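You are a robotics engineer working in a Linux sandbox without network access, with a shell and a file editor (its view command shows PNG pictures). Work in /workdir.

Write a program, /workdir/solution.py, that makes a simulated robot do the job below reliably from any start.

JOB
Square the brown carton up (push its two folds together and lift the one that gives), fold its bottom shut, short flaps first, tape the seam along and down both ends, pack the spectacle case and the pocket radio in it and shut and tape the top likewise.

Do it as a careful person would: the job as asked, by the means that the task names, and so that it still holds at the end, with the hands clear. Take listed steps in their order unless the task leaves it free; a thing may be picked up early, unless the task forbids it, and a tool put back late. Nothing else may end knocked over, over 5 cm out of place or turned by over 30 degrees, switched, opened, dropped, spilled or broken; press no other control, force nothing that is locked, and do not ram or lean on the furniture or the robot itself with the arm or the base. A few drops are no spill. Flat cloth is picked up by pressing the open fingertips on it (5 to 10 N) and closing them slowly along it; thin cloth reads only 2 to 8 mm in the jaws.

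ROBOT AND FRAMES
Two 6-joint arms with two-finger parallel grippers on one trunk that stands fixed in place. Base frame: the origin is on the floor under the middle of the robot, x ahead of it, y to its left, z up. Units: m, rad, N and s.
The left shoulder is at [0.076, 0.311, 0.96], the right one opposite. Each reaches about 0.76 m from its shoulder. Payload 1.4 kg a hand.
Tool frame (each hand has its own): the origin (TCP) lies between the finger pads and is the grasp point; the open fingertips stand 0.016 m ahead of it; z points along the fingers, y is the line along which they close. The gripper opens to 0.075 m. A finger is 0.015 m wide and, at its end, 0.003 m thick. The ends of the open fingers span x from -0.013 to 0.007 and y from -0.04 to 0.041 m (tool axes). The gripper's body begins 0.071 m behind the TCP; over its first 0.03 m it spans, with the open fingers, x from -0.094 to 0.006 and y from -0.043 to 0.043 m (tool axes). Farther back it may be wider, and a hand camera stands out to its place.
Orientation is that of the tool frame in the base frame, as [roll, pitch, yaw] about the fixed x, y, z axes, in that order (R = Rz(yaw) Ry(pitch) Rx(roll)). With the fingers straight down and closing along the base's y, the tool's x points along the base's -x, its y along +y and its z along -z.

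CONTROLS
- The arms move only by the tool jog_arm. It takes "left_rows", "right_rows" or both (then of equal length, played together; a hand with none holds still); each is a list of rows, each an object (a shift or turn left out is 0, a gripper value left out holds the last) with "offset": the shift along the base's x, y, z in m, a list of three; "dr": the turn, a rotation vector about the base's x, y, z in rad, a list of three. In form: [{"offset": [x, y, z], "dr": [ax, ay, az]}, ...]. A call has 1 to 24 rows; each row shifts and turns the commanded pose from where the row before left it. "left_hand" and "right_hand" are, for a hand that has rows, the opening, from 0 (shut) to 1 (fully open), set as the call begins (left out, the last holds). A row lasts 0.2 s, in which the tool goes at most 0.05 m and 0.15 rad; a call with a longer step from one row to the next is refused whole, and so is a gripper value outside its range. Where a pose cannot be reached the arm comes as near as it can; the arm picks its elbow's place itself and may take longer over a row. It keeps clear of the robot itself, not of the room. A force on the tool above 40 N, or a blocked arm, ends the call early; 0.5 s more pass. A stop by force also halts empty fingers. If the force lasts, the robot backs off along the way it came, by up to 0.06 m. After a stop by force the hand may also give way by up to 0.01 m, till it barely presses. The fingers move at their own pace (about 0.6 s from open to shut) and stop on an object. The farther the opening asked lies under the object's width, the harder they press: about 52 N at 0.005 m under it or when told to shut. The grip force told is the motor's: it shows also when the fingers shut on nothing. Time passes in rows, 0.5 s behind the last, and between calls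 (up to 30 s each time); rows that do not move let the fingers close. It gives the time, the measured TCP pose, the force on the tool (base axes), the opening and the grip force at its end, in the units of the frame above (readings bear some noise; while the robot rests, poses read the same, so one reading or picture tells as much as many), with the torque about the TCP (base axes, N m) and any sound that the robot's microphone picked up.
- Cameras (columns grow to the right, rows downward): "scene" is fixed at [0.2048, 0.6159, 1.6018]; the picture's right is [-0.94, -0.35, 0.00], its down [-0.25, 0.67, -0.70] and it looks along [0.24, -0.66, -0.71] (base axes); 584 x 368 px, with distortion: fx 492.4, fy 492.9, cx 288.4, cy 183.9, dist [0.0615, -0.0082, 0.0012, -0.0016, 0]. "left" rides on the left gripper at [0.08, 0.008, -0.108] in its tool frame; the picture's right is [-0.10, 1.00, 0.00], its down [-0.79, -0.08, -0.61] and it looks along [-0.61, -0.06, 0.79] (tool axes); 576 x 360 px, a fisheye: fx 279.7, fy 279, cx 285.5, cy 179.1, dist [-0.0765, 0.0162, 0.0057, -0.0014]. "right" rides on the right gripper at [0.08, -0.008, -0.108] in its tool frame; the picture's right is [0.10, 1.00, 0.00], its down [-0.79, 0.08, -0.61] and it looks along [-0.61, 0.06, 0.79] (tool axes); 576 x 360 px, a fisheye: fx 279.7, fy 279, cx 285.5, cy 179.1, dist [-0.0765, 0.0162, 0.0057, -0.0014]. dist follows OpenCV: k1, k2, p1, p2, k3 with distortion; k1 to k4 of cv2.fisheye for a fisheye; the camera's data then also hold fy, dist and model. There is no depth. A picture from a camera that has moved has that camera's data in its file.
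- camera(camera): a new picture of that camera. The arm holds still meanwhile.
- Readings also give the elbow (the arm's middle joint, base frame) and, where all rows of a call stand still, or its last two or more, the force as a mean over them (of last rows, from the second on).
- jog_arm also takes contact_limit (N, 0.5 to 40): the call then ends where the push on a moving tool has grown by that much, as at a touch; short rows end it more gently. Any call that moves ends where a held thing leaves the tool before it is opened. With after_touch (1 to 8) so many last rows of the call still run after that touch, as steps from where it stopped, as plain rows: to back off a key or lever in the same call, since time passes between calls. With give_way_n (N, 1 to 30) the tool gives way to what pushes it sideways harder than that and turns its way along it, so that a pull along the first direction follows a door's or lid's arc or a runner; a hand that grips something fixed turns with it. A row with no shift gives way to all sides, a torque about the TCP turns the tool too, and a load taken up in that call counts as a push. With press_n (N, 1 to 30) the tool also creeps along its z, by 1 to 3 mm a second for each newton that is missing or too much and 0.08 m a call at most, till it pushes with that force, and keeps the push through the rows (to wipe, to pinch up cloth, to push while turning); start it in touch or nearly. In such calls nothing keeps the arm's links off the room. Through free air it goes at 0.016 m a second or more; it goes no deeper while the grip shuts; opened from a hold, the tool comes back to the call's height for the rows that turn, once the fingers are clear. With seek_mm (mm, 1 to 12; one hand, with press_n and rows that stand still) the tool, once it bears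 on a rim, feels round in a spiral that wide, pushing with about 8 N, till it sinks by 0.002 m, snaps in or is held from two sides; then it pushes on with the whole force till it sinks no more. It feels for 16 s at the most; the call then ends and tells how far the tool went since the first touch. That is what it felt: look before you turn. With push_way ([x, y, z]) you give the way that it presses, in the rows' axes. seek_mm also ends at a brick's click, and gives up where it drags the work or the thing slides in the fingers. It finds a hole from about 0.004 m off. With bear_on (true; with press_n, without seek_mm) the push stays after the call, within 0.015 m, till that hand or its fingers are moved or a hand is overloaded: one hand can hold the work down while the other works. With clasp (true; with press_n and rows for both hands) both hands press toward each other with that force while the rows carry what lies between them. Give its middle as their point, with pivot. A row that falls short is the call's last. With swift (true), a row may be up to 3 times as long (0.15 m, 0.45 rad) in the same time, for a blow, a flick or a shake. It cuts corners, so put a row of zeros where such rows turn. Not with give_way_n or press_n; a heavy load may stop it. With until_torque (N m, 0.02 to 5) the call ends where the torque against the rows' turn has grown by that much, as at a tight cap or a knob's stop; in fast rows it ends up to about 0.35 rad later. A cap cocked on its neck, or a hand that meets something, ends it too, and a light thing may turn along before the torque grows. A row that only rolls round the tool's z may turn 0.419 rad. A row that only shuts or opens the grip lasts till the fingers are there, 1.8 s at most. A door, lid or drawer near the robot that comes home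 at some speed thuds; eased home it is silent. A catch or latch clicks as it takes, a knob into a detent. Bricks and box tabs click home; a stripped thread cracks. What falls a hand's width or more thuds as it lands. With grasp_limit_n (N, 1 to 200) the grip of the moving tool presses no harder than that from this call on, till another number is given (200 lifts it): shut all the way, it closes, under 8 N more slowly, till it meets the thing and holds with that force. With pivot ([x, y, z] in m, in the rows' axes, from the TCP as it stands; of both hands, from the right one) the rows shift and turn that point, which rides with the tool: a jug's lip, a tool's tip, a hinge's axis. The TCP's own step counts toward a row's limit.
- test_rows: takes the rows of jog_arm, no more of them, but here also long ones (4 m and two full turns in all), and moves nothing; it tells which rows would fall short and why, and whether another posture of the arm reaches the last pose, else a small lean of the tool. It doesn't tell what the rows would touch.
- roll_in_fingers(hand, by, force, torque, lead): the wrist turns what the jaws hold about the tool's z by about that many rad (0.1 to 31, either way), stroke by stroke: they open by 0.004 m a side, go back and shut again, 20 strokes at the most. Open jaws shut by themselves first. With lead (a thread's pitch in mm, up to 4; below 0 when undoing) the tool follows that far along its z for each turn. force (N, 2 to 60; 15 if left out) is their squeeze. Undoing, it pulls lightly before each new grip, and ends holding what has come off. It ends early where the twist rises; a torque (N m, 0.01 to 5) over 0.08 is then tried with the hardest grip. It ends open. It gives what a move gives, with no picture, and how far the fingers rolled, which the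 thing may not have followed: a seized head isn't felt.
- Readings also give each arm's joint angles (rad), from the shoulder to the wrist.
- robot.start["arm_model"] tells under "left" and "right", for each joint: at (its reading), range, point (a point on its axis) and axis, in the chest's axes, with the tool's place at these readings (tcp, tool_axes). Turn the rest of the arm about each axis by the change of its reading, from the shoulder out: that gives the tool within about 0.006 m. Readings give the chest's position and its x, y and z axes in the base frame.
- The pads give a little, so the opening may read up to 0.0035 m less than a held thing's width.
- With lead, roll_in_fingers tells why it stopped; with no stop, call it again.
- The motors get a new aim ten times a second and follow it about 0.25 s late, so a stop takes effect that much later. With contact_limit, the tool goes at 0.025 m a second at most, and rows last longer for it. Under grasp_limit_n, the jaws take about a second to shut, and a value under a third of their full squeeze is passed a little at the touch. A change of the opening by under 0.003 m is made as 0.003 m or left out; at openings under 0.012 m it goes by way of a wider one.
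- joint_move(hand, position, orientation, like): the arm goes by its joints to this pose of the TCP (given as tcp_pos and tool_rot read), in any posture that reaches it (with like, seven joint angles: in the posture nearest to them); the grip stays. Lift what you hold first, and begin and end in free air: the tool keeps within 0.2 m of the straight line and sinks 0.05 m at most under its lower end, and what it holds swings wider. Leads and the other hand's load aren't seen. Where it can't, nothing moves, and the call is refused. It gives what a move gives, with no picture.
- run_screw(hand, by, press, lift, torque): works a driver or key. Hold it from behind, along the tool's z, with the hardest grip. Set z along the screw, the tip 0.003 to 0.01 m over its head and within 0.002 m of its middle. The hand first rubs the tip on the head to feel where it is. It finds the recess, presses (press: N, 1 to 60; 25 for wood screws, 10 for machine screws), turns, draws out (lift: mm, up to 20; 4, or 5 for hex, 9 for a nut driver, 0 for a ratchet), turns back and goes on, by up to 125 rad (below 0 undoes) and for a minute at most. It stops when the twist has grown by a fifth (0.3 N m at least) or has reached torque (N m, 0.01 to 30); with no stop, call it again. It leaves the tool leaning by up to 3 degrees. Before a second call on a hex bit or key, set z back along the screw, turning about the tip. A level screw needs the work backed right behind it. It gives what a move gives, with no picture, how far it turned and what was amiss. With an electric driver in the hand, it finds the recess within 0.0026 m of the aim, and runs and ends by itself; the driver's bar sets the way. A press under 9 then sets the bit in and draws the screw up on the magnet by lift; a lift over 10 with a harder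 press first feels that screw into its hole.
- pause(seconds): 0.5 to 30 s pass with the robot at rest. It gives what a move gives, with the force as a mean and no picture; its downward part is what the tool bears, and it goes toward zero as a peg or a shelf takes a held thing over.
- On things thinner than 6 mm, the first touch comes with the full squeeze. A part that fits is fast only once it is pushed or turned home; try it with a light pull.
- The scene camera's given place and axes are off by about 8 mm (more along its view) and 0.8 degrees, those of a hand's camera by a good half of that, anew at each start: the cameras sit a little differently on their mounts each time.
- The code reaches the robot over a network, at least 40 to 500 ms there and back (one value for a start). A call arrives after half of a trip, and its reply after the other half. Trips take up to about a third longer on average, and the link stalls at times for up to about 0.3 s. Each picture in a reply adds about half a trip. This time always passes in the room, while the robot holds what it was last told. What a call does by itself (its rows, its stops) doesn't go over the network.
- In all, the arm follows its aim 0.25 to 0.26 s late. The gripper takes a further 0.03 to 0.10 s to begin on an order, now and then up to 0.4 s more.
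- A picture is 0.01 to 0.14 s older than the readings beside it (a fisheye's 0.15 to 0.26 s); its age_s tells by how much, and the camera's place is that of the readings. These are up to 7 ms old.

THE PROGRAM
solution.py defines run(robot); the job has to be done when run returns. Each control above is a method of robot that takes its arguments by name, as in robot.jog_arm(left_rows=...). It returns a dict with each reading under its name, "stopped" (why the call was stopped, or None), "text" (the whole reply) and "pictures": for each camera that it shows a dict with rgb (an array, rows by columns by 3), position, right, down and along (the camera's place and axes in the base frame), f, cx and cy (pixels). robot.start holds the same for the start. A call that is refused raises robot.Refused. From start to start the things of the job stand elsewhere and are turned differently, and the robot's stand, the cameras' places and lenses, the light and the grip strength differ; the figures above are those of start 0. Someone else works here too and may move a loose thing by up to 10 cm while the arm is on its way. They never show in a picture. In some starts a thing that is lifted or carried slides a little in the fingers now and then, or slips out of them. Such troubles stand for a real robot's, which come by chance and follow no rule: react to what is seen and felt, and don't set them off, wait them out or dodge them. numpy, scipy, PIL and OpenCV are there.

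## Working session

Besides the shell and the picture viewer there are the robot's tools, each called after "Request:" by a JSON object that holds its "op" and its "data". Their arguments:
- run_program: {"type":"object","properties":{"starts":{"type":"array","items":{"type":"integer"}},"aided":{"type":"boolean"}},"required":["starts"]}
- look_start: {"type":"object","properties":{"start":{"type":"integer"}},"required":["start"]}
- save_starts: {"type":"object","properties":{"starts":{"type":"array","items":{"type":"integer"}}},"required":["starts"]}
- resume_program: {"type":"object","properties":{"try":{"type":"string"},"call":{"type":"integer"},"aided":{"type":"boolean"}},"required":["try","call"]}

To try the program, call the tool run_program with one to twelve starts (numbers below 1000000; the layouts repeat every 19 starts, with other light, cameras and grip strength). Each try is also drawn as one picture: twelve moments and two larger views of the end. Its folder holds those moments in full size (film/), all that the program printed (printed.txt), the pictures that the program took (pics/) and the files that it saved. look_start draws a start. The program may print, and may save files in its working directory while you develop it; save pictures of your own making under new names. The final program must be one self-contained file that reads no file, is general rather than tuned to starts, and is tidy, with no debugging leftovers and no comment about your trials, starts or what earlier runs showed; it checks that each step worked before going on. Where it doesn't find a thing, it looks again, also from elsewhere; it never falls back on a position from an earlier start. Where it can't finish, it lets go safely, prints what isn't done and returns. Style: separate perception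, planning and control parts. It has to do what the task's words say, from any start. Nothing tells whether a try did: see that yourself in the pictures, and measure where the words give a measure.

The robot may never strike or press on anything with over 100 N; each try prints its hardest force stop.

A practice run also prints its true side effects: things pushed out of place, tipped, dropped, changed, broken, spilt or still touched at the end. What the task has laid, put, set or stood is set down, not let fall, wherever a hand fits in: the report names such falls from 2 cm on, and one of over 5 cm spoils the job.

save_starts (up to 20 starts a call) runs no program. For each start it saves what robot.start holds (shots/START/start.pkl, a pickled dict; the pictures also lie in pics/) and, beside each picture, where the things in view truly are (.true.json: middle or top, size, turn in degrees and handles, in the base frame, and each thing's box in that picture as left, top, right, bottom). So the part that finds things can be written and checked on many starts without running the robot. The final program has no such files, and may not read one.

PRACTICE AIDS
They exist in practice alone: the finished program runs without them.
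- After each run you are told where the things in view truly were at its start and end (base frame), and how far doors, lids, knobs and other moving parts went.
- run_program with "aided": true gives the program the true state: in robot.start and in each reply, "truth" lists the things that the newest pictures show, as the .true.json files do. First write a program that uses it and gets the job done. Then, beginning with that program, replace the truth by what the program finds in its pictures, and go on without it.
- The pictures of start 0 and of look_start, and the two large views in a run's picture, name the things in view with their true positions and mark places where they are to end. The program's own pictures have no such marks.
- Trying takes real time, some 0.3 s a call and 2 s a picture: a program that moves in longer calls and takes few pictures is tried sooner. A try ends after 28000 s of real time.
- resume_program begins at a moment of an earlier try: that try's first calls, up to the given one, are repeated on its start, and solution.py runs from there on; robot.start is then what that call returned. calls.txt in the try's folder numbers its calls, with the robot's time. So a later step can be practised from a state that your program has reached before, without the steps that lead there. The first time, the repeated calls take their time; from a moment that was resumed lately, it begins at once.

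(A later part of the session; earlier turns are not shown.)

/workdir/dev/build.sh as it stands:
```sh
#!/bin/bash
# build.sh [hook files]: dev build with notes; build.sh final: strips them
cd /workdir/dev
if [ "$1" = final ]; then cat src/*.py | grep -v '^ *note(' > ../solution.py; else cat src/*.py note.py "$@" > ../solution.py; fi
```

```bash
cd /workdir; sed -i 's/\btrials\b/samples/g' dev/src/1_geometry.py; dev/build.sh final; sed -n 601,938p solution.py
```

```text
# ======================================================================================================================
# Perception
# ======================================================================================================================
def ramp(value, low, high):
    return np.clip((value - low) / (high - low), 0, 1).astype(np.float32)


class View:
    """A picture, sorted into colours, with its camera. `error` is the shift and turn of the camera from its reading.

    `joints` are those read at the arm that carries the camera, `robot` is spheres round both arms.
    """

    def __init__(self, name, picture, joints, robot, tint):
        self.name, self.lens, self.joints = name, picture, joints
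        self.read_place = np.array(picture['position'], float)
        self.read_axes = frame(np.array(picture['along'], float), np.array(picture['right'], float))
        self.error = np.zeros(6)
        red, green, blue = np.moveaxis(np.log(cv2.GaussianBlur(np.float32(picture['rgb']), (0, 0), 0.7) + 4), -1, 0)
        features = np.stack([red - blue, (red + blue) / 2 - green, green], -1)
        self.tint = self.table_tint(features) if tint is None else tint
        warmth, redness, light = np.moveaxis(features - self.tint, -1, 0)
        is_red, smooth = ramp(redness, 0.1, 0.35), cv2.GaussianBlur(warmth, (0, 0), 1.5)
        brown, blue = ramp(warmth, 0.3, 0.7) * (1 - is_red), ramp(warmth, -0.15, -0.55)
        table = ramp(np.abs(smooth), 0.15, 0.09) * ramp(light, -0.9, -0.6) * (1 - is_red)
        grey = np.clip(1 - table - brown - blue - is_red, 0, 1)
        paper = ramp(smooth, 0.08, 0.16) * ramp(warmth, 0.65, 0.5) * ramp(light, -0.25, 0.05)
        self.colours = {'red': is_red, 'blue': blue, 'brown': brown, 'paper': paper, 'table': table,
                        'worktop': table + brown, 'dark': grey * ramp(light, -0.1, -0.4),
                        'black': (grey + table) * ramp(light, -0.45, -1.3), 'warmth': np.float32(warmth),
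                        'warm': np.maximum(ramp(warmth, 0.25, 0.6), is_red),
                        'bright': np.maximum(ramp(warmth, 0.4, 0.85), is_red)}
        rows, columns = np.indices(red.shape)
        within = np.hypot(columns - picture['cx'], rows - picture['cy']) < (278 if name in HANDS else np.inf)
        self.colours['seen'] = cv2.erode(np.float32(within), np.ones((5, 5)), borderValue=0)
        self.colours['clear'] = self.colours['seen'] * (1 - self.shadow_of(robot) * np.float32(grey > 0.4))

    def shadow_of(self, spheres):
        """Where in the picture the spheres may be, given a wide margin."""
        mask = np.zeros(self.lens['rgb'].shape[:2], np.float32)
        rays, radii = spheres[:, :3] - self.read_place, 1.35 * spheres[:, 3] + 0.01
        ahead = (norm(rays) > radii + 0.04) & (unit(rays) @ self.read_axes[:, 2] > 0.35)
        sizes = 1.15 * self.lens['f'] * radii / norm(rays)
        for (column, row), size in zip(self.project(spheres[ahead, :3]), sizes[ahead]):
            cv2.circle(mask, (int(column), int(row)), int(size), 1, -1)
        return mask

    def table_tint(self, features):
        """The features of the table top: of the cooler part of what is seen in front of the robot."""
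        x, y = np.meshgrid(np.linspace(0.36, 0.7, 40), np.linspace(-0.7, 0.3, 90))
        seen = sample(features, self.project(np.stack([x, y, 0 * x + TABLE], -1))).reshape(-1, 3)
        seen = seen[(seen[:, 2] > np.log(50)) & (seen[:, 0] > -0.5)]
        return np.median(seen[seen[:, 0] < np.percentile(seen[:, 0], 8) + 0.08], 0)

    @property
    def place(self):
        return self.read_place + self.error[:3]

    def project(self, points, error=None):
        error = self.error if error is None else error
        ray = (points - self.read_place - error[:3]) @ (turned(error[3:]) @ self.read_axes)
        k, off = self.lens['dist'], norm(ray[..., :2]) + 1e-9
        if self.lens['model'] == 'fisheye':
            angle = np.arctan2(off, ray[..., 2])
            flat = ray[..., :2] * (angle * np.polyval([*k[3::-1], 1], angle ** 2) / off)[..., None]
        else:
            flat = ray[..., :2] / np.maximum(ray[..., 2:], 0.01)
            square = (flat ** 2).sum(-1, keepdims=True)
            decentring = np.array([k[3], k[2]])
            flat = flat * (np.polyval([k[4], k[1], k[0], 1], square) + 2 * (flat @ decentring)[..., None])
            flat = flat + square * decentring
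        return flat * [self.lens['f'], self.lens['fy']] + [self.lens['cx'], self.lens['cy']]

    def shade(self, colour, pixels):
        return sample(self.colours[colour], pixels)

    def hits(self, points, boxes, share=np.inf):
        """Whether the rays toward the points meet a box, within that share of the way to the points."""
        hit = np.zeros(points.shape[:-1], bool)
        for box in boxes:
            start, way = (self.place - box.centre) @ box.axes, (points - self.place) @ box.axes + 1e-12
            a, b = (box.half - start) / way, (-box.half - start) / way
            enter, leave = np.minimum(a, b).max(-1), np.maximum(a, b).min(-1)
            hit |= (enter < leave) & (leave > 0) & (enter < share)
        return hit


def sample(image, pixels):
    pixels = np.asarray(pixels, np.float32)
    flat = np.zeros((-(-pixels.size // 2048) * 1024, 2), np.float32)
    flat[:pixels.size // 2] = pixels.reshape(-1, 2)
    if not len(flat):
        return np.zeros(pixels.shape[:-1] + image.shape[2:])
    values = cv2.remap(image, flat.reshape(-1, 1024, 2), None, cv2.INTER_LINEAR).reshape(len(flat), -1)
    return values[:pixels.size // 2].reshape(pixels.shape[:-1] + image.shape[2:])


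def core_of(thing):
    """The boxes that give the thing's shape when they are padded by its rounding."""
    return [Box(box.centre, box.axes, box.half - thing.rounding) for box in thing.parts()]


def edge_marks(boxes):
    """Points along the boxes' edges, as the number of the box, the place in it (-1 to 1) and the edge's axis."""
    marks = []
    for number, box in enumerate(boxes):
        for axis in range(3):
            count = int(box.half[axis] / 0.004)
            for a, b in ((-1, -1), (-1, 1), (1, -1), (1, 1)):
                marks += [(number, *np.roll([(2 * i + 1) / count - 1, a, b], axis), axis) for i in range(count)]
    marks = np.array(marks)
    return marks[:, 0].astype(int), marks[:, 1:4], marks[:, 4].astype(int)


def mark_points(boxes, numbers, places):
    centres, axes, halves = (np.array(part)[numbers] for part in zip(*boxes))
    return centres + np.einsum('nij,nj->ni', axes, halves * places)


Match = namedtuple('Match', 'marks normals pixels sought')


def match_outline(view, thing, marks, screens, reach):
    """Seeks the thing's outline within `reach` pixels of where the model puts it; the boxes `screens` may hide it."""
    boxes, (numbers, places, edges) = core_of(thing), marks
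    points = mark_points(boxes, numbers, places)
    ways = np.array([box.axes for box in boxes])[numbers, :, edges]
    aside = unit(np.cross(ways, points - view.place)) * norm(points - view.place)[:, None] / view.lens['f']
    aside *= np.where(view.hits(points + 0.3 * aside, boxes), -1, 1)[:, None]
    hit = view.hits(points + np.array([0.3, 2.5, 6, -2.0])[:, None, None] * aside, boxes)
    core, points = view.project(points), points + thing.rounding * unit(aside)
    pixels = view.project(points)
    chosen = np.flatnonzero(~hit[:3].any(0) & hit[3] & (view.shade('seen', pixels) > 0.5))
    chosen = chosen[~view.hits(points[chosen] + 3 * aside[chosen], screens, 0.98)]
    points, pixels, aside = points[chosen], pixels[chosen], aside[chosen]
    normals = unit(view.project(points + 0.001 * ways[chosen]) - pixels) @ np.array([[0, 1.0], [-1, 0]])
    normals *= np.sign(((view.project(points + aside) - pixels) * normals).sum(-1))[:, None]
    steps = np.arange(-reach - 3, reach + 4)
    profile = view.shade(thing.colour, pixels[:, None] + steps[:, None] * normals[:, None])
    windows = np.lib.stride_tricks.sliding_window_view(profile, 7, axis=1)
    fall = windows @ np.array([1, 1, 1, 0, -1, -1, -1]) / 3
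    best = np.argmax(fall - 0.25 * np.abs(steps[3:-3]) / reach, axis=1)
    window, fall = windows[np.arange(len(best)), best], fall[np.arange(len(best)), best]
    drops = np.maximum(-np.diff(window), 0) + 1e-6
    offset = best - reach + drops @ np.arange(-2.5, 3) / drops.sum(-1)
    found = pixels + offset[:, None] * normals
    beyond = found + 4 * normals
    clear = view.shade('clear', beyond) > 0.5
    good = (fall > 0.45) & clear
    return Match(chosen[good], normals[good], (found - pixels + core[chosen])[good], clear.sum())


def mount_shift(hand, views):
    """How far the hand's camera sits off its nominal place, in the tool frame, told by where it sees the open tips."""
    place, axes = camera_mount(hand)
    view, dark = views[0], np.min([view.colours['dark'] for view in views], 0)
    wedge = np.array([(0.002, 0.001, 0.016), (0.002, 0.003, 0.016), (-0.012, 0.004, 0.016), (0.004, 0.001, -0.01),
                      (-0.036, 0.001, -0.01), (-0.036, 0.01, -0.01), (0.004, 0.01, -0.01)])

    def pixels(points, shift=ZERO):
        return view.project(view.place + (points - place - shift) @ axes @ view.read_axes.T)

    slopes, offsets = [np.eye(3) / 0.004], [ZERO]
    for side in (-1, 1):
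        finger = (wedge + [0, OPEN / 2, 0]) * [1, side, 1]
        left, top = np.round(pixels(finger[0])).astype(int) - [16, 10]
        outline = cv2.convexHull(np.round((pixels(finger) - [left, top]) * 16).astype(np.int32))
        pattern = cv2.fillConvexPoly(np.zeros((36, 33), np.uint8), outline, 255, cv2.LINE_AA, 4).astype(np.float32)
        likeness = cv2.matchTemplate(dark[top - 24:top + 60, left - 26:left + 59], pattern, cv2.TM_CCOEFF_NORMED)
        _, best, _, found = cv2.minMaxLoc(likeness)
        if 0.8 < best < 0.995:
            slopes.append(np.array([pixels(finger[0], step) - pixels(finger[0]) for step in np.eye(3) / 1e3]).T * 1e3)
            offsets.append(np.subtract(found, [26, 24]))
    return np.linalg.lstsq(np.vstack(slopes), np.concatenate(offsets), rcond=None)[0]


def likeness(views, probes, poses, screens=()):
    """For rows of x, y and yaw: how well the probes show their colours, from -0.5 to 1, summed over the views.

    A view does not count against a place that the screens hide from it.
    """
    total = 0
    for points, colour in probes:
        world = points @ np.swapaxes(yawed(poses[:, 2]), 1, 2) + (poses * [1, 1, 0])[:, None]
        for view in views:
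            pixels = view.project(world)
            shown = (1.5 * view.shade(colour, pixels) - 0.5 * view.shade('clear', pixels)).sum(-1)
            total = total + np.where(view.hits(world.mean(1), screens, 1), np.maximum(shown, 0), shown)
    return total / sum(len(points) for points, _ in probes)


def search(views, thing, spread, screens=()):
    """Where about the views show the thing, given the spread of its x, y and yaw; and how well they show it there."""
    def rate(poses):
        return likeness(views, probes, poses, screens)

    probes, start = thing.probes(), np.array([thing.x, thing.y, thing.yaw])
    poses = start + np.array(spread) * np.random.default_rng(0).uniform(-1, 1, (int(300 + 2e4 * spread[0]), 3))
    poses[0] = start
    scores = rate(poses)
    tops = [maximise(rate, poses[k], [0.02, 0.02, 12], 48, 6) for k in np.argsort(-scores)[:3]]
    score, pose = max(tops, key=lambda top: top[0])
    yaws = pose[2] + spread[2] * np.linspace(-1, 1, 61)
    spun = np.column_stack([(pose + yawed(pose[2]) @ thing.HUB - yawed(yaws) @ thing.HUB)[:, :2], yaws])
    score, pose = maximise(rate, spun[np.argmax(rate(spun))], [0.008, 0.008, 4], 48, 4)
    return (thing.at(pose, pose[2]), score) if score > 1.04 * scores[0] + 0.02 else (thing, scores[0])


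def align(view, things):
    """Turns a camera that is not calibrated yet until it roughly sees the things where they are."""
    start = view.error.copy()

    def score(turn):
        view.error = start + np.r_[ZERO, turn]
        return sum(likeness([view], probes, pose)[0] for probes, pose in placed_probes) - 5 * turn @ turn

    placed_probes = [(thing.probes(), np.array([[thing.x, thing.y, thing.yaw]])) for thing in things]
    score(maximise(lambda turns: np.array([score(turn) for turn in turns]), ZERO, [0.035] * 3, 40, 5)[1])


def table_edge(views, start, inward, aside):
    """Where the table's colour begins on the way inward from a point, seen on a strip that reaches aside from there."""
    way = start + TABLE * UP + np.arange(0, 0.5, 0.004)[:, None] * inward
    points = way[:, None] + np.linspace(0, 1, 40)[:, None] * aside
    cover = sum(view.shade('worktop', view.project(points)).mean(1) for view in views)
    return way[4 + np.argmax(np.convolve(cover, [1, 1, 1, 1, 0, -1, -1, -1, -1], 'valid'))]


def taped_spots(views, carton):
    """For spots along a shut carton's seam: whether they are in view, and whether tape lies on both flaps there."""
    own = lattice(np.linspace(-0.098, 0.098, 11), (-0.058, 0.058, -0.007, 0.007), RIM)
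    points, seen, taped = (carton.centre + own @ carton.axes.T).reshape(-1, 4, 3), False, False
    for view in views:
        pixels = view.project(points)
        warmth = view.shade('warmth', pixels)
        open_view = ((view.shade('brown', pixels) > 0.3) & (view.shade('clear', pixels) > 0.5)).all(1)
        open_view &= unit(view.place - points[:, 0])[:, 2] > 0.3
        seen, taped = seen | open_view, taped | open_view & (warmth[:, 2:].min(1) - warmth[:, :2].mean(1) > 0.2)
    return seen, taped


class Sighting(namedtuple('Sighting', 'thing agreement doubt lesson')):
    """A fitted thing, the share of its outline that the pictures bear out, and how uncertain its place is."""

    @property
    def worth(self):
        return self.agreement * (self.doubt < (0.013 if self.agreement > 0.75 else 0.009))


class Calibration:
    """What the pictures have told of the errors of the readings.

    The state holds, for each arm, the offsets of its six joints and a shift, then the scene camera's shift and turn.
    """
    ARM_SPREAD = [0.01, 0.02, 0.025, 0.05, 0.03, 0.04, 0.004, 0.004, 0.004]
    SPREAD = np.array(2 * ARM_SPREAD + [0.01] * 3 + [0.012] * 3)
    WOBBLE = np.array([0.002] * 3 + [0.007] * 3)

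    def __init__(self):
        self.state, self.covariance = np.zeros(24), np.diag(self.SPREAD ** 2)
        self.mount = {hand: ZERO for hand in HANDS}

    def offsets(self, hand):
        return np.split(self.state[9 * HANDS.index(hand):][:9], [6])

    def camera_errors(self, view, states):
        if view.name not in HANDS:
            return states[:, 18:]
        arm, own = ARMS[view.name], states[:, 9 * HANDS.index(view.name):]
        (tcp, axes), (true_tcp, true_axes) = arm.pose(view.joints), arm.pose(view.joints + own[:, :6])
        place = true_tcp + own[:, 6:9] + true_axes @ ((view.read_place - tcp) @ axes + self.mount[view.name])
        return np.hstack([place - view.read_place, turn_between(axes, true_axes)])

    def correct(self, view):
        view.error = self.camera_errors(view, self.state[None])[0]
        return view

    def fit(self, views, things, screens, reaches=(10, 7, 5, 3, 3)):
        """Fits things and cameras to the outlines together. Gives the sightings."""
        spreads = [self.WOBBLE * (1 if view.name in HANDS else 0.1) for view in views] + [t.leeway for t in things]
        ends = np.cumsum([24] + [len(spread) for spread in spreads])
        slots = [slice(a, b) for a, b in zip(ends, ends[1:])]
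        prior = np.diag(np.r_[np.zeros(24), np.concatenate(spreads) ** -2.0])
        prior[:24, :24] = np.linalg.inv(self.covariance)
        marks = [edge_marks(core_of(thing)) for thing in things]
        x = np.zeros(ends[-1])
        for view, slot in zip(views, slots):
            x[slot] = view.error - self.camera_errors(view, self.state[None])[0]
        for reach in reaches:
            fitted = [thing.varied(x[slot]) for thing, slot in zip(things, slots[len(views):])]
            slopes, misses, sizes, owners, sought = self.linearise(views, fitted, marks, screens, slots, x, reach)
            step = 0 * x
            for _ in range(4):
                weights = 1 / (1 + ((misses + slopes @ step) / (reach / 3)) ** 2) / sizes ** 2
                information = slopes.T @ (slopes * weights[:, None]) + prior
                step = -np.linalg.solve(information, slopes.T @ (weights * misses) + prior @ x)
            x, misses = x + step, misses + slopes @ step
        covariance = np.linalg.inv(information)
        lesson, sightings = (self.state + x[:24], covariance[:24, :24]), []
        for number, (thing, slot) in enumerate(zip(things, slots[len(views):])):
            borne_out = np.sum((owners == number) & (np.abs(misses) < 1.5 + 0.3 * sizes))
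            agreement = borne_out / (sought[number] + 4) / thing.PLAIN
            doubt = np.sqrt(np.trace(covariance[slot, slot][:2, :2]))
            sightings.append(Sighting(thing.varied(x[slot]), agreement, doubt, lesson))
        return sightings

    def learn(self, sighting):
        """Keeps what a sighting tells of the errors, if the model and the pictures agree well."""
        if sighting.agreement > 0.7:
            self.state, covariance = sighting.lesson
            self.covariance = 0.97 * covariance + 0.03 * np.diag(self.SPREAD ** 2) / 4

    def linearise(self, views, things, marks, screens, slots, x, reach):
        """For all outline points that are found: the slopes of their misses, the misses, their scatter and owners."""
        rows, sought = [], np.zeros(len(things))
        shapes = [[core_of(thing.varied(step * 1e-3)) for step in np.diag(thing.leeway)] for thing in things]
        for view, view_slot in zip(views, slots):
            errors = self.camera_errors(view, self.state + x[:24] + np.vstack([np.zeros(24), 1e-5 * np.eye(24)]))
            view.error = errors[0] + x[view_slot]
            for number, (thing, (numbers, places, _), slot) in enumerate(zip(things, marks, slots[len(views):])):
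                others = screens + [box for other in things if other is not thing for box in other.hull()]
                match = match_outline(view, thing, marks[number], others, reach)
                sought[number] += match.sought

                def miss(boxes, error=0):
                    points = mark_points(boxes, numbers[match.marks], places[match.marks])
                    return ((view.project(points, view.error + error) - match.pixels) * match.normals).sum(-1)

                core = core_of(thing)
                here, slopes = miss(core), np.zeros((len(match.marks), len(x)))
                slopes[:, view_slot] = np.array([miss(core, step) - here for step in 1e-5 * np.eye(6)]).T / 1e-5
                slopes[:, :24] = slopes[:, view_slot] @ (errors[1:] - errors[0]).T / 1e-5
                slopes[:, slot] = np.array([miss(boxes) - here for boxes in shapes[number]]).T * 1e3 / thing.leeway
                size = 2 * np.hypot(0.6, 0.001 * view.lens['f'] / norm(thing.centre - view.place))
                rows.append((slopes, here, 0 * here + size, 0 * here + number))
        return *(np.concatenate(part) for part in zip(*rows)), sought
```

```bash
cd /workdir; python -m py_compile solution.py && cp solution.py /workdir/dev/final_1.py; md5sum solution.py
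```

```text
568c74fc5c95fe5f67b237519b5b466e  solution.py
```

Request:
{"op": "run_program", "data": {"starts": [1000,1001,1002,1003,1004,1005,1006,1007,1008,1009,1010,1011], "aided": false}}

```text
start 1000: the program ran to its end; ended at 1258 s after 774 calls; force stops 0; side effects: none; picture: runs/110_start1000/film.png
truly, at the start (base frame, m): brown carton middle [0.532, -0.202, 0.737], turned -92.0 degrees; spectacle case middle [0.5, 0.057, 0.757], turned 117.0 degrees; brown carton inside top [0.492, -0.2, 0.813], turned -92.0 degrees; pocket radio middle [0.465, 0.131, 0.77], turned -157.0 degrees; brown carton front bottom flap middle [0.448, -0.198, 0.737], turned to 0.0 degrees (shut 90.0, open 0.0); brown carton left bottom flap middle [0.454, -0.163, 0.743], turned to 0.0 degrees (shut 90.0, open 0.0); brown carton back bottom flap middle [0.442, -0.348, 0.746], turned to 0.0 degrees (shut 90.0, open 0.0); brown carton left wall middle [0.533, -0.167, 0.743], turned to 2.0 degrees (shut 90.0, open 0.0); brown carton back wall middle [0.526, -0.351, 0.746], turned to 178.0 degrees (shut 90.0, open 0.0); brown carton left top flap middle [0.613, -0.17, 0.743], turned to 0.0 degrees (shut 90.0, open 0.0); brown carton front top flap middle [0.616, -0.205, 0.737], turned to 0.0 degrees (shut 90.0, open 0.0); brown carton back top flap middle [0.61, -0.355, 0.746], turned to 0.0 degrees (shut 90.0, open 0.0); lost property tray middle [0.483, 0.093, 0.742], turned 115.0 degrees
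truly, at the end (base frame, m): brown carton middle [0.597, -0.092, 0.782], turned -67.0 degrees; brown carton back top flap middle [0.49, -0.135, 0.828], turned to 90.2 degrees (shut 90.0, open 0.0); brown carton back wall middle [0.455, -0.15, 0.782], turned to 89.2 degrees (shut 90.0, open 0.0); brown carton right top flap middle [0.555, -0.189, 0.824], turned to 90.0 degrees (shut 90.0, open 0.0); brown carton left top flap middle [0.496, -0.053, 0.819], turned to 98.3 degrees (shut 90.0, open 0.0); brown carton front top flap middle [0.562, -0.107, 0.828], turned to 90.3 degrees (shut 90.0, open 0.0); brown carton left wall middle [0.482, -0.018, 0.782], turned to 90.8 degrees (shut 90.0, open 0.0); lost property tray middle [0.494, 0.091, 0.742], turned 117.0 degrees
truly, parts that move: brown carton front bottom flap turns from 90 (shut) to 0 (open) degrees: 0 at the start, -1.4 to 90.5 on the way, 90 at the end; brown carton left bottom flap turns from 90 (shut) to 0 (open) degrees: 0 at the start, 0 to 160.3 on the way, 89.7 at the end; brown carton back bottom flap turns from 90 (shut) to 0 (open) degrees: 0 at the start, -9.2 to 90.4 on the way, 90 at the end; brown carton left wall turns from 90 (shut) to 0 (open) degrees: 2 at the start, 2 to 135 on the way, 90.8 at the end; brown carton back wall turns from 90 (shut) to 0 (open) degrees: 178 at the start, 45 to 178 on the way, 89.2 at the end; brown carton left top flap turns from 90 (shut) to 0 (open) degrees: 0 at the start, 0 to 162.5 on the way, 98.3 at the end; brown carton front top flap turns from 90 (shut) to 0 (open) degrees: 0 at the start, -9 to 90.3 on the way, 90.3 at the end; brown carton back top flap turns from 90 (shut) to 0 (open) degrees: 0 at the start, -0.9 to 90.3 on the way, 90.2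 at the end
The carton is packed and taped.

start 1001: the program ran to its end; ended at 1264 s after 766 calls; force stops 0; side effects: none; picture: runs/110_start1001/film.png
truly, at the start (base frame, m): brown carton middle [0.472, -0.227, 0.737], turned -106.0 degrees; spectacle case middle [0.483, 0.152, 0.757], turned -154.0 degrees; brown carton inside top [0.434, -0.216, 0.813], turned -106.0 degrees; pocket radio middle [0.408, 0.119, 0.77], turned -68.0 degrees; brown carton back bottom flap middle [0.35, -0.348, 0.746], turned to 0.0 degrees (shut 90.0, open 0.0); brown carton front bottom flap middle [0.391, -0.204, 0.737], turned to 0.0 degrees (shut 90.0, open 0.0); brown carton left bottom flap middle [0.405, -0.171, 0.743], turned to 0.0 degrees (shut 90.0, open 0.0); brown carton back wall middle [0.43, -0.371, 0.746], turned to 178.0 degrees (shut 90.0, open 0.0); brown carton right bottom flap middle [0.344, -0.382, 0.739], turned to -0.0 degrees (shut 90.0, open 0.0); brown carton left wall middle [0.482, -0.193, 0.743], turned to 2.0 degrees (shut 90.0, open 0.0); brown carton right wall middle [0.421, -0.405, 0.739], turned to 2.0 degrees (shut 90.0, open 0.0); brown carton back top flap middle [0.511, -0.394, 0.746], turned to 0.0 degrees (shut 90.0, open 0.0); brown carton front top flap middle [0.552, -0.25, 0.737], turned to 0.0 degrees (shut 90.0, open 0.0); brown carton left top flap middle [0.558, -0.215, 0.743], turned to 0.0 degrees (shut 90.0, open 0.0); brown carton right top flap middle [0.497, -0.427, 0.739], turned to -0.0 degrees (shut 90.0, open 0.0); lost property tray middle [0.446, 0.136, 0.742], turned -156.0 degrees
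truly, at the end (base frame, m): brown carton middle [0.579, -0.059, 0.782], turned -68.0 degrees; brown carton back top flap middle [0.472, -0.102, 0.828], turned to 90.3 degrees (shut 90.0, open 0.0); brown carton back wall middle [0.436, -0.117, 0.782], turned to 89.7 degrees (shut 90.0, open 0.0); brown carton right top flap middle [0.536, -0.156, 0.824], turned to 90.0 degrees (shut 90.0, open 0.0); brown carton right wall middle [0.55, -0.192, 0.782], turned to 90.3 degrees (shut 90.0, open 0.0); brown carton front top flap middle [0.544, -0.074, 0.828], turned to 90.3 degrees (shut 90.0, open 0.0); brown carton left top flap middle [0.479, -0.019, 0.818], turned to 99.1 degrees (shut 90.0, open 0.0); brown carton left wall middle [0.465, 0.015, 0.782], turned to 90.3 degrees (shut 90.0, open 0.0); brown carton left bottom flap middle [0.48, -0.02, 0.74], turned to 89.7 degrees (shut 90.0, open 0.0); lost property tray middle [0.461, 0.151, 0.742], turned -155.0 degrees; red tape gun middle [0.472, -0.61, 0.764], turned 10.0 degrees; carton leaflet middle [0.77, -0.27, 0.868], turned -90.0 degrees
truly, parts that move: brown carton back bottom flap turns from 90 (shut) to 0 (open) degrees: 0 at the start, -9.1 to 90.5 on the way, 90 at the end; brown carton front bottom flap turns from 90 (shut) to 0 (open) degrees: 0 at the start, -2 to 90.5 on the way, 90 at the end; brown carton left bottom flap turns from 90 (shut) to 0 (open) degrees: 0 at the start, 0 to 158.5 on the way, 89.7 at the end; brown carton back wall turns from 90 (shut) to 0 (open) degrees: 178 at the start, 45.5 to 178 on the way, 89.7 at the end; brown carton right bottom flap turns from 90 (shut) to 0 (open) degrees: -0 at the start, -0 to 160.7 on the way, 89.7 at the end; brown carton left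 wall turns from 90 (shut) to 0 (open) degrees: 2 at the start, 2 to 134.5 on the way, 90.3 at the end; brown carton right wall turns from 90 (shut) to 0 (open) degrees: 2 at the start, 2 to 134.5 on the way, 90.3 at the end; brown carton back top flap turns from 90 (shut) to 0 (open) degrees: 0 at the start, -0.9 to 90.3 on the way, 90.3 at the end
The carton is packed and taped.

start 1002: the program ran to its end; ended at 1339 s after 776 calls; force stops 0; side effects: none; picture: runs/110_start1002/film.png
truly, at the start (base frame, m): brown carton middle [0.472, -0.085, 0.737], turned -77.0 degrees; spectacle case middle [0.486, 0.201, 0.757], turned -89.0 degrees; brown carton inside top [0.433, -0.094, 0.813], turned -77.0 degrees; pocket radio middle [0.484, 0.119, 0.77], turned -3.0 degrees; brown carton left bottom flap middle [0.386, -0.069, 0.743], turned to 0.0 degrees (shut 90.0, open 0.0); brown carton front bottom flap middle [0.39, -0.104, 0.737], turned to 0.0 degrees (shut 90.0, open 0.0); brown carton back bottom flap middle [0.423, -0.25, 0.746], turned to 0.0 degrees (shut 90.0, open 0.0); brown carton left wall middle [0.464, -0.051, 0.743], turned to 2.0 degrees (shut 90.0, open 0.0); brown carton right bottom flap middle [0.435, -0.283, 0.739], turned to -0.0 degrees (shut 90.0, open 0.0); brown carton back wall middle [0.505, -0.232, 0.746], turned to 178.0 degrees (shut 90.0, open 0.0); brown carton left top flap middle [0.542, -0.034, 0.743], turned to 0.0 degrees (shut 90.0, open 0.0); brown carton front top flap middle [0.554, -0.067, 0.737], turned to 0.0 degrees (shut 90.0, open 0.0); brown carton back top flap middle [0.587, -0.213, 0.746], turned to 0.0 degrees (shut 90.0, open 0.0); lost property tray middle [0.485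, 0.161, 0.742], turned -91.0 degrees
truly, at the end (base frame, m): brown carton middle [0.543, -0.025, 0.782], turned -36.0 degrees; brown carton back top flap middle [0.475, -0.118, 0.828], turned to 90.3 degrees (shut 90.0, open 0.0); brown carton left top flap middle [0.438, -0.044, 0.818], turned to 99.3 degrees (shut 90.0, open 0.0); brown carton back wall middle [0.453, -0.149, 0.782], turned to 89.8 degrees (shut 90.0, open 0.0); brown carton left wall middle [0.407, -0.022, 0.782], turned to 90.2 degrees (shut 90.0, open 0.0); brown carton front top flap middle [0.521, -0.056, 0.828], turned to 90.3 degrees (shut 90.0, open 0.0); brown carton right top flap middle [0.558, -0.13, 0.824], turned to 90.0 degrees (shut 90.0, open 0.0); brown carton right wall middle [0.589, -0.152, 0.782], turned to 90.2 degrees (shut 90.0, open 0.0); lost property tray middle [0.488, 0.158, 0.742], turned -89.0 degrees
truly, parts that move: brown carton left bottom flap turns from 90 (shut) to 0 (open) degrees: 0 at the start, 0 to 157.6 on the way, 89.7 at the end; brown carton front bottom flap turns from 90 (shut) to 0 (open) degrees: 0 at the start, -1.1 to 90.5 on the way, 90 at the end; brown carton back bottom flap turns from 90 (shut) to 0 (open) degrees: 0 at the start, -10 to 90.3 on the way, 90 at the end; brown carton left wall turns from 90 (shut) to 0 (open) degrees: 2 at the start, 2 to 135 on the way, 90.2 at the end; brown carton right bottom flap turns from 90 (shut) to 0 (open) degrees: -0 at the start, -0 to 159.6 on the way, 89.7 at the end; brown carton back wall turns from 90 (shut) to 0 (open) degrees: 178 at the start, 45 to 178 on the way, 89.8 at the end; brown carton left top flap turns from 90 (shut) to 0 (open) degrees: 0 at the start, 0 to 163.9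 on the way, 99.3 at the end; brown carton front top flap turns from 90 (shut) to 0 (open) degrees: 0 at the start, -8 to 90.3 on the way, 90.3 at the end
Trouble: the spectacle case is not to be seen as it should be.
Trouble: stopped in row 3 (left hand): the held thing left the tool; the commanded pose is now the measured one.
The carton is packed and taped.

start 1003: the program ran to its end; ended at 1542 s after 780 calls; force stops 0; side effects: none; picture: runs/110_start1003/film.png
truly, at the start (base frame, m): brown carton middle [0.526, -0.253, 0.737], turned -84.0 degrees; spectacle case middle [0.528, 0.08, 0.757], turned -45.0 degrees; brown carton inside top [0.487, -0.257, 0.813], turned -84.0 degrees; pocket radio middle [0.584, 0.021, 0.77], turned 41.0 degrees; brown carton left bottom flap middle [0.443, -0.226, 0.743], turned to 0.0 degrees (shut 90.0, open 0.0); brown carton front bottom flap middle [0.443, -0.261, 0.737], turned to 0.0 degrees (shut 90.0, open 0.0); brown carton back bottom flap middle [0.458, -0.41, 0.746], turned to 0.0 degrees (shut 90.0, open 0.0); brown carton left wall middle [0.522, -0.218, 0.743], turned to 2.0 degrees (shut 90.0, open 0.0); brown carton right bottom flap middle [0.465, -0.445, 0.739], turned to -0.0 degrees (shut 90.0, open 0.0); brown carton back wall middle [0.541, -0.402, 0.746], turned to 178.0 degrees (shut 90.0, open 0.0); brown carton left top flap middle [0.602, -0.21, 0.743], turned to 0.0 degrees (shut 90.0, open 0.0); brown carton right wall middle [0.544, -0.437, 0.739], turned to 2.0 degrees (shut 90.0, open 0.0); brown carton front top flap middle [0.609, -0.244, 0.737], turned to 0.0 degrees (shut 90.0, open 0.0); brown carton back top flap middle [0.624, -0.394, 0.746],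 turned to 0.0 degrees (shut 90.0, open 0.0); brown carton right top flap middle [0.624, -0.429, 0.739], turned to -0.0 degrees (shut 90.0, open 0.0)
truly, at the end (base frame, m): brown carton middle [0.507, -0.071, 0.782], turned -47.0 degrees; brown carton back top flap middle [0.423, -0.15, 0.828], turned to 90.3 degrees (shut 90.0, open 0.0); brown carton back wall middle [0.395, -0.176, 0.782], turned to 89.8 degrees (shut 90.0, open 0.0); brown carton left top flap middle [0.4, -0.07, 0.818], turned to 99.1 degrees (shut 90.0, open 0.0); brown carton right top flap middle [0.502, -0.177, 0.824], turned to 90.0 degrees (shut 90.0, open 0.0); brown carton front top flap middle [0.479, -0.098, 0.828], turned to 90.3 degrees (shut 90.0, open 0.0); brown carton left wall middle [0.374, -0.043, 0.782], turned to 90.2 degrees (shut 90.0, open 0.0); brown carton right wall middle [0.528, -0.205, 0.782], turned to 90.2 degrees (shut 90.0, open 0.0); brown carton left bottom flap middle [0.4, -0.071, 0.74], turned to 89.7 degrees (shut 90.0, open 0.0)
truly, parts that move: brown carton left bottom flap turns from 90 (shut) to 0 (open) degrees: 0 at the start, 0 to 160.8 on the way, 89.7 at the end; brown carton front bottom flap turns from 90 (shut) to 0 (open) degrees: 0 at the start, -1.9 to 90.5 on the way, 90 at the end; brown carton back bottom flap turns from 90 (shut) to 0 (open) degrees: 0 at the start, -9.3 to 90.5 on the way, 90 at the end; brown carton left wall turns from 90 (shut) to 0 (open) degrees: 2 at the start, 2 to 135 on the way, 90.2 at the end; brown carton right bottom flap turns from 90 (shut) to 0 (open) degrees: -0 at the start, -0 to 157.5 on the way, 89.7 at the end; brown carton back wall turns from 90 (shut) to 0 (open) degrees: 178 at the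 start, 45 to 178 on the way, 89.8 at the end; brown carton left top flap turns from 90 (shut) to 0 (open) degrees: 0 at the start, 0 to 163.5 on the way, 99.1 at the end; brown carton right wall turns from 90 (shut) to 0 (open) degrees: 2 at the start, 2 to 135 on the way, 90.2 at the end
Trouble: stopped in row 4 (right hand): the held thing left the tool; the commanded pose is now the measured one.
The carton is packed and taped.

start 1004: the program ran to its end; ended at 1115 s after 731 calls; force stops 0; side effects: none; picture: runs/110_start1004/film.png
truly, at the start (base frame, m): brown carton middle [0.479, -0.096, 0.737], turned -99.0 degrees; spectacle case middle [0.522, 0.183, 0.757], turned 2.0 degrees; brown carton inside top [0.44, -0.09, 0.813], turned -99.0 degrees; pocket radio middle [0.604, 0.184, 0.77], turned 88.0 degrees; brown carton right bottom flap middle [0.372, -0.267, 0.739], turned to -0.0 degrees (shut 90.0, open 0.0); red tape gun middle [0.503, -0.55, 0.764], turned 22.0 degrees; brown carton back bottom flap middle [0.374, -0.232, 0.746], turned to 0.0 degrees (shut 90.0, open 0.0); brown carton back wall middle [0.457, -0.244, 0.746], turned to 178.0 degrees (shut 90.0, open 0.0); brown carton back top flap middle [0.54, -0.257, 0.746], turned to 0.0 degrees (shut 90.0, open 0.0)
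truly, at the end (base frame, m): brown carton middle [0.538, -0.024, 0.782], turned -37.0 degrees; red tape gun middle [0.505, -0.552, 0.764], turned 23.0 degrees; brown carton back wall middle [0.446, -0.146, 0.782], turned to 89.6 degrees (shut 90.0, open 0.0); brown carton back top flap middle [0.468, -0.116, 0.828], turned to 90.3 degrees (shut 90.0, open 0.0)
truly, parts that move: brown carton right bottom flap turns from 90 (shut) to 0 (open) degrees: -0 at the start, -0 to 158.2 on the way, 89.7 at the end; brown carton back bottom flap turns from 90 (shut) to 0 (open) degrees: 0 at the start, -9.4 to 90.3 on the way, 90 at the end; brown carton back wall turns from 90 (shut) to 0 (open) degrees: 178 at the start, 45 to 178 on the way, 89.6 at the end; brown carton back top flap turns from 90 (shut) to 0 (open) degrees: 0 at the start, -1 to 90.3 on the way, 90.3 at the end; brown carton left bottom flap turns from 90 (shut) to 0 (open) degrees: 0 at the start, 0 to 160.9 on the way, 89.7 at the end; brown carton front bottom flap turns from 90 (shut) to 0 (open) degrees: 0 at the start, -2 to 90.5 on the way, 90 at the end; brown carton left wall turns from 90 (shut) to 0 (open) degrees: 2 at the start, 2 to 135 on the way, 90.4 at the end; brown carton left top flap turns from 90 (shut) to 0 (open) degrees: 0 at the start, 0 to 163.4 on the way, 98.8 at the end
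The carton is packed and taped.

start 1005: the program ran to its end; ended at 1174 s after 759 calls; force stops 0; side effects: none; picture: runs/110_start1005/film.png
truly, at the start (base frame, m): brown carton middle [0.473, -0.094, 0.737], turned -69.0 degrees; spectacle case middle [0.558, 0.113, 0.757], turned 104.0 degrees; brown carton inside top [0.436, -0.108, 0.813], turned -69.0 degrees; pocket radio middle [0.54, 0.193, 0.77], turned -169.0 degrees; red tape gun middle [0.511, -0.548, 0.764], turned 6.0 degrees; brown carton right bottom flap middle [0.465, -0.295, 0.739], turned to -0.0 degrees (shut 90.0, open 0.0); brown carton back bottom flap middle [0.449, -0.264, 0.746], turned to 0.0 degrees (shut 90.0, open 0.0); brown carton right wall middle [0.54, -0.267, 0.739], turned to 2.0 degrees (shut 90.0, open 0.0); brown carton back wall middle [0.527, -0.234, 0.746], turned to 178.0 degrees (shut 90.0, open 0.0)
truly, at the end (base frame, m): brown carton middle [0.578, -0.051, 0.782], turned -56.0 degrees; red tape gun middle [0.514, -0.546, 0.764], turned 7.0 degrees; brown carton back wall middle [0.45, -0.136, 0.782], turned to 89.7 degrees (shut 90.0, open 0.0); brown carton back top flap middle [0.482, -0.115, 0.828], turned to 90.2 degrees (shut 90.0, open 0.0)
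truly, parts that move: brown carton right bottom flap turns from 90 (shut) to 0 (open) degrees: -0 at the start, -0 to 158.9 on the way, 89.7 at the end; brown carton back bottom flap turns from 90 (shut) to 0 (open) degrees: 0 at the start, -7.4 to 90.1 on the way, 90 at the end; brown carton right wall turns from 90 (shut) to 0 (open) degrees: 2 at the start, 2 to 135 on the way, 90.3 at the end; brown carton back wall turns from 90 (shut) to 0 (open) degrees: 178 at the start, 45 to 178 on the way, 89.7 at the end; brown carton left bottom flap turns from 90 (shut) to 0 (open) degrees: 0 at the start, 0 to 160.5 on the way, 89.7 at the end; brown carton left wall turns from 90 (shut) to 0 (open) degrees: 2 at the start, 2 to 135 on the way, 90.3 at the end; brown carton left top flap turns from 90 (shut) to 0 (open) degrees: 0 at the start, 0 to 163.2 on the way, 98.7 at the end; brown carton front bottom flap turns from 90 (shut) to 0 (open) degrees: 0 at the start, -1.8 to 90.5 on the way, 90 at the end
The carton is packed and taped.

start 1006: the program ran to its end; ended at 1184 s after 713 calls; force stops 0; side effects: none; picture: runs/110_start1006/film.png
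truly, at the start (base frame, m): brown carton middle [0.462, -0.156, 0.737], turned -77.0 degrees; spectacle case middle [0.451, 0.243, 0.757], turned -69.0 degrees; brown carton inside top [0.424, -0.165, 0.813], turned -77.0 degrees; pocket radio middle [0.477, 0.166, 0.77], turned 17.0 degrees; brown carton left bottom flap middle [0.377, -0.14, 0.743], turned to 0.0 degrees (shut 90.0, open 0.0); brown carton front bottom flap middle [0.381, -0.175, 0.737], turned to 0.0 degrees (shut 90.0, open 0.0); brown carton left wall middle [0.455, -0.122, 0.743], turned to 2.0 degrees (shut 90.0, open 0.0); brown carton back bottom flap middle [0.413, -0.321, 0.746], turned to 0.0 degrees (shut 90.0, open 0.0); brown carton back wall middle [0.495, -0.303, 0.746], turned to 178.0 degrees (shut 90.0, open 0.0); brown carton left top flap middle [0.533, -0.105, 0.743], turned to 0.0 degrees (shut 90.0, open 0.0); brown carton front top flap middle [0.544, -0.138, 0.737], turned to 0.0 degrees (shut 90.0, open 0.0); brown carton back top flap middle [0.577, -0.284, 0.746], turned to 0.0 degrees (shut 90.0, open 0.0); lost property tray middle [0.464, 0.205, 0.742], turned -71.0 degrees
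truly, at the end (base frame, m): brown carton middle [0.556, -0.022, 0.782], turned -35.0 degrees; brown carton back top flap middle [0.489, -0.116, 0.828], turned to 90.3 degrees (shut 90.0, open 0.0); brown carton back wall middle [0.467, -0.148, 0.782], turned to 89.8 degrees (shut 90.0, open 0.0); brown carton left top flap middle [0.45, -0.042, 0.818], turned to 99.1 degrees (shut 90.0, open 0.0); brown carton left wall middle [0.42, -0.021, 0.782], turned to 90.2 degrees (shut 90.0, open 0.0); brown carton front top flap middle [0.534, -0.053, 0.828], turned to 90.1 degrees (shut 90.0, open 0.0); brown carton right top flap middle [0.572, -0.127, 0.824], turned to 89.9 degrees (shut 90.0, open 0.0); brown carton right wall middle [0.603, -0.149, 0.782], turned to 90.2 degrees (shut 90.0, open 0.0); lost property tray middle [0.466, 0.206, 0.742], turned -72.0 degrees
truly, parts that move: brown carton left bottom flap turns from 90 (shut) to 0 (open) degrees: 0 at the start, 0 to 159.2 on the way, 89.7 at the end; brown carton front bottom flap turns from 90 (shut) to 0 (open) degrees: 0 at the start, -1.4 to 90.5 on the way, 90 at the end; brown carton left wall turns from 90 (shut) to 0 (open) degrees: 2 at the start, 2 to 135 on the way, 90.2 at the end; brown carton back bottom flap turns from 90 (shut) to 0 (open) degrees: 0 at the start, -9.5 to 90.2 on the way, 90 at the end; brown carton back wall turns from 90 (shut) to 0 (open) degrees: 178 at the start, 45 to 178 on the way, 89.8 at the end; brown carton left top flap turns from 90 (shut) to 0 (open) degrees: 0 at the start, 0 to 163.6 on the way, 99.1 at the end; brown carton front top flap turns from 90 (shut) to 0 (open) degrees: 0 at the start, -8.5 to 90.1 on the way, 90.1 at the end; brown carton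 back top flap turns from 90 (shut) to 0 (open) degrees: 0 at the start, -0.4 to 90.3 on the way, 90.3 at the end
The carton is packed and taped.

start 1007: the program ran to its end; ended at 1033 s after 677 calls; force stops 0; side effects: none; picture: runs/110_start1007/film.png
truly, at the start (base frame, m): spectacle case middle [0.456, 0.22, 0.757], turned 0.0 degrees; brown carton inside top [0.486, -0.071, 0.813], turned -121.0 degrees; pocket radio middle [0.538, 0.217, 0.77], turned 86.0 degrees; brown carton right wall middle [0.425, -0.25, 0.739], turned to 2.0 degrees (shut 90.0, open 0.0); brown carton right bottom flap middle [0.357, -0.209, 0.739], turned to -0.0 degrees (shut 90.0, open 0.0); red tape gun middle [0.497, -0.593, 0.764], turned -3.0 degrees; brown carton back wall middle [0.443, -0.22, 0.746], turned to 178.0 degrees (shut 90.0, open 0.0); brown carton back bottom flap middle [0.371, -0.177, 0.746], turned to 0.0 degrees (shut 90.0, open 0.0); brown carton back top flap middle [0.515, -0.263, 0.746], turned to 0.0 degrees (shut 90.0, open 0.0); lost property tray middle [0.496, 0.218, 0.742], turned -2.0 degrees
truly, at the end (base frame, m): brown carton middle [0.511, -0.122, 0.782], turned -75.0 degrees; spectacle case middle [0.475, -0.169, 0.76], turned 17.0 degrees; brown carton inside top [0.437, -0.142, 0.743], turned -75.0 degrees; pocket radio middle [0.418, -0.193, 0.773], turned 115.0 degrees; brown carton right top flap middle [0.464, -0.243, 0.861], turned to 16.5 degrees (shut 90.0, open 0.0); brown carton back top flap middle [0.365, -0.168, 0.866], turned to 0.7 degrees (shut 90.0, open 0.0); brown carton right wall middle [0.467, -0.253, 0.782], turned to 87.4 degrees (shut 90.0, open 0.0); brown carton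 back wall middle [0.364, -0.168, 0.782], turned to 92.6 degrees (shut 90.0, open 0.0); red tape gun middle [0.498, -0.597, 0.764], turned -3.0 degrees; brown carton right bottom flap middle [0.455, -0.217, 0.74], turned to 89.8 degrees (shut 90.0, open 0.0); brown carton back bottom flap middle [0.401, -0.158, 0.737], turned to 90.1 degrees (shut 90.0, open 0.0); brown carton front top flap middle [0.512, -0.122, 0.866], turned to -1.3 degrees (shut 90.0, open 0.0); lost property tray middle [0.496, 0.218, 0.742], turned -2.0 degrees; brown carton left top flap middle [0.415, -0.056, 0.857], turned to 31.7 degrees (shut 90.0, open 0.0)
truly, parts that move: brown carton right wall turns from 90 (shut) to 0 (open) degrees: 2 at the start, 2 to 135 on the way, 87.4 at the end; brown carton right bottom flap turns from 90 (shut) to 0 (open) degrees: -0 at the start, -0.1 to 162.5 on the way, 89.8 at the end; brown carton back wall turns from 90 (shut) to 0 (open) degrees: 178 at the start, 45 to 178 on the way, 92.6 at the end; brown carton back bottom flap turns from 90 (shut) to 0 (open) degrees: 0 at the start, -9.3 to 90.4 on the way, 90.1 at the end; brown carton back top flap turns from 90 (shut) to 0 (open) degrees: 0 at the start, -0.6 to 1.3 on the way, 0.7 at the end; brown carton left bottom flap turns from 90 (shut) to 0 (open) degrees: 0 at the start, 0 to 160.8 on the way, 89.8 at the end; brown carton front bottom flap turns from 90 (shut) to 0 (open) degrees: 0 at the start, -1.5 to 90.5 on the way, 90.1 at the end; brown carton left wall turns from 90 (shut) to 0 (open) degrees: 2 at the start, 2 to 135 on the way, 87.4 at the end
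Trouble: stopped in row 5 (right hand): the arm was blocked; the commanded pose is now the measured one.
Trouble: a flap does not fold.
Trouble: a flap does not fold.
Trouble: a flap does not fold.
Trouble: a flap does not fold.
Trouble: a flap does not fold.
Not done: folding the top shut; taping the top; putting the tape gun back; putting the tray back; taking the hands clear.

start 1008: the program ran to its end; ended at 1242 s after 760 calls; force stops 0; side effects: none; picture: runs/110_start1008/film.png
truly, at the start (base frame, m): brown carton middle [0.514, -0.186, 0.737], turned -93.0 degrees; spectacle case middle [0.569, 0.103, 0.757], turned -68.0 degrees; brown carton inside top [0.475, -0.184, 0.813], turned -93.0 degrees; pocket radio middle [0.597, 0.026, 0.77], turned 18.0 degrees; brown carton back bottom flap middle [0.423, -0.331, 0.746], turned to 0.0 degrees (shut 90.0, open 0.0); brown carton front bottom flap middle [0.431, -0.181, 0.737], turned to 0.0 degrees (shut 90.0, open 0.0); brown carton left bottom flap middle [0.436, -0.146, 0.743], turned to 0.0 degrees (shut 90.0, open 0.0); brown carton right bottom flap middle [0.425, -0.366, 0.739], turned to -0.0 degrees (shut 90.0, open 0.0); brown carton back wall middle [0.506, -0.335, 0.746], turned to 178.0 degrees (shut 90.0, open 0.0); brown carton left wall middle [0.516, -0.151, 0.743], turned to 2.0 degrees (shut 90.0, open 0.0); brown carton right wall middle [0.505, -0.371, 0.739], turned to 2.0 degrees (shut 90.0, open 0.0); brown carton back top flap middle [0.59, -0.34, 0.746], turned to 0.0 degrees (shut 90.0, open 0.0); brown carton front top flap middle [0.598, -0.19, 0.737], turned to 0.0 degrees (shut 90.0, open 0.0); brown carton left top flap middle [0.596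, -0.155, 0.743], turned to 0.0 degrees (shut 90.0, open 0.0); brown carton right top flap middle [0.585, -0.375, 0.739], turned to -0.0 degrees (shut 90.0, open 0.0)
truly, at the end (base frame, m): brown carton middle [0.508, -0.063, 0.782], turned -58.0 degrees; brown carton back top flap middle [0.413, -0.129, 0.828], turned to 90.2 degrees (shut 90.0, open 0.0); brown carton back wall middle [0.38, -0.149, 0.782], turned to 92.6 degrees (shut 90.0, open 0.0); brown carton right top flap middle [0.481, -0.17, 0.824], turned to 89.9 degrees (shut 90.0, open 0.0); brown carton front top flap middle [0.475, -0.083, 0.828], turned to 90.1 degrees (shut 90.0, open 0.0); brown carton left top flap middle [0.406, -0.042, 0.819], turned to 98.4 degrees (shut 90.0, open 0.0); brown carton right wall middle [0.503, -0.202, 0.782], turned to 87.4 degrees (shut 90.0, open 0.0); brown carton left wall middle [0.385, -0.011, 0.782], turned to 87.4 degrees (shut 90.0, open 0.0); brown carton left bottom flap middle [0.407, -0.043, 0.74], turned to 89.7 degrees (shut 90.0, open 0.0)
truly, parts that move: brown carton back bottom flap turns from 90 (shut) to 0 (open) degrees: 0 at the start, -8.9 to 90.3 on the way, 90 at the end; brown carton front bottom flap turns from 90 (shut) to 0 (open) degrees: 0 at the start, -1.3 to 90.5 on the way, 90 at the end; brown carton left bottom flap turns from 90 (shut) to 0 (open) degrees: 0 at the start, 0 to 160.6 on the way, 89.7 at the end; brown carton right bottom flap turns from 90 (shut) to 0 (open) degrees: -0 at the start, -0.1 to 161.5 on the way, 89.7 at the end; brown carton back wall turns from 90 (shut) to 0 (open) degrees: 178 at the start, 45 to 178 on the way, 92.6 at the end; brown carton left wall turns from 90 (shut) to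 0 (open) degrees: 2 at the start, 2 to 135 on the way, 87.4 at the end; brown carton right wall turns from 90 (shut) to 0 (open) degrees: 2 at the start, 2 to 135 on the way, 87.4 at the end; brown carton back top flap turns from 90 (shut) to 0 (open) degrees: 0 at the start, -0.8 to 90.3 on the way, 90.2 at the end
The carton is packed and taped.

start 1009: the program ran to its end; ended at 1206 s after 771 calls; force stops 0; side effects: none; picture: runs/110_start1009/film.png
truly, at the start (base frame, m): brown carton middle [0.555, -0.169, 0.737], turned -109.0 degrees; spectacle case middle [0.527, 0.088, 0.757], turned 18.0 degrees; brown carton inside top [0.518, -0.157, 0.813], turned -109.0 degrees; pocket radio middle [0.605, 0.111, 0.77], turned 104.0 degrees; brown carton back bottom flap middle [0.428, -0.284, 0.746], turned to 0.0 degrees (shut 90.0, open 0.0); brown carton right bottom flap middle [0.42, -0.319, 0.739], turned to -0.0 degrees (shut 90.0, open 0.0); brown carton front bottom flap middle [0.476, -0.142, 0.737], turned to 0.0 degrees (shut 90.0, open 0.0); brown carton back wall middle [0.507, -0.311, 0.746], turned to 178.0 degrees (shut 90.0, open 0.0); brown carton left bottom flap middle [0.491, -0.11, 0.743], turned to 0.0 degrees (shut 90.0, open 0.0); brown carton left wall middle [0.567, -0.136, 0.743], turned to 2.0 degrees (shut 90.0, open 0.0); brown carton back top flap middle [0.586, -0.338, 0.746], turned to 0.0 degrees (shut 90.0, open 0.0); brown carton front top flap middle [0.635, -0.196, 0.737], turned to 0.0 degrees (shut 90.0, open 0.0); brown carton left top flap middle [0.642, -0.162, 0.743], turned to 0.0 degrees (shut 90.0, open 0.0); red tape gun middle [0.565, -0.568, 0.764], turned 9.0 degrees
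truly, at the end (base frame, m): brown carton middle [0.52, -0.058, 0.782], turned -59.0 degrees; brown carton back top flap middle [0.425, -0.122, 0.828], turned to 90.3 degrees (shut 90.0, open 0.0); brown carton back wall middle [0.392, -0.142, 0.782], turned to 92.6 degrees (shut 90.0, open 0.0); brown carton right top flap middle [0.493, -0.164, 0.824], turned to 90.0 degrees (shut 90.0, open 0.0); brown carton right wall middle [0.513, -0.196, 0.782], turned to 87.4 degrees (shut 90.0, open 0.0); brown carton front top flap middle [0.488, -0.077, 0.828], turned to 90.3 degrees (shut 90.0, open 0.0); brown carton left top flap middle [0.419, -0.035, 0.817], turned to 100.1 degrees (shut 90.0, open 0.0); brown carton back bottom flap middle [0.425, -0.122, 0.737], turned to 90.0 degrees (shut 90.0, open 0.0); brown carton left wall middle [0.399, -0.004, 0.782], turned to 87.4 degrees (shut 90.0, open 0.0); brown carton left bottom flap middle [0.42, -0.036, 0.74], turned to 89.7 degrees (shut 90.0, open 0.0); brown carton front bottom flap middle [0.488, -0.077, 0.737], turned to 90.0 degrees (shut 90.0, open 0.0); red tape gun middle [0.567, -0.569, 0.764], turned 9.0 degrees
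truly, parts that move: brown carton back bottom flap turns from 90 (shut) to 0 (open) degrees: 0 at the start, -8 to 90.5 on the way, 90 at the end; brown carton right bottom flap turns from 90 (shut) to 0 (open) degrees: -0 at the start, -0 to 162.3 on the way, 89.7 at the end; brown carton front bottom flap turns from 90 (shut) to 0 (open) degrees: 0 at the start, -2.8 to 90.5 on the way, 90 at the end; brown carton back wall turns from 90 (shut) to 0 (open) degrees: 178 at the start, 45 to 178 on the way, 92.6 at the end; brown carton left bottom flap turns from 90 (shut) to 0 (open) degrees: 0 at the start, 0 to 159.5 on the way, 89.7 at the end; brown carton left wall turns from 90 (shut) to 0 (open) degrees: 2 at the start, 2 to 135 on the way, 87.4 at the end; brown carton back top flap turns from 90 (shut) to 0 (open) degrees: 0 at the start, -1.9 to 90.3 on the way, 90.3 at the end; brown carton front top flap turns from 90 (shut) to 0 (open) degrees: 0 at the start, -6.4 to 90.3 on the way, 90.3 at the end
The carton is packed and taped.

start 1010: the program ran to its end; ended at 502 s after 306 calls; force stops 0; side effects: none; picture: runs/110_start1010/film.png
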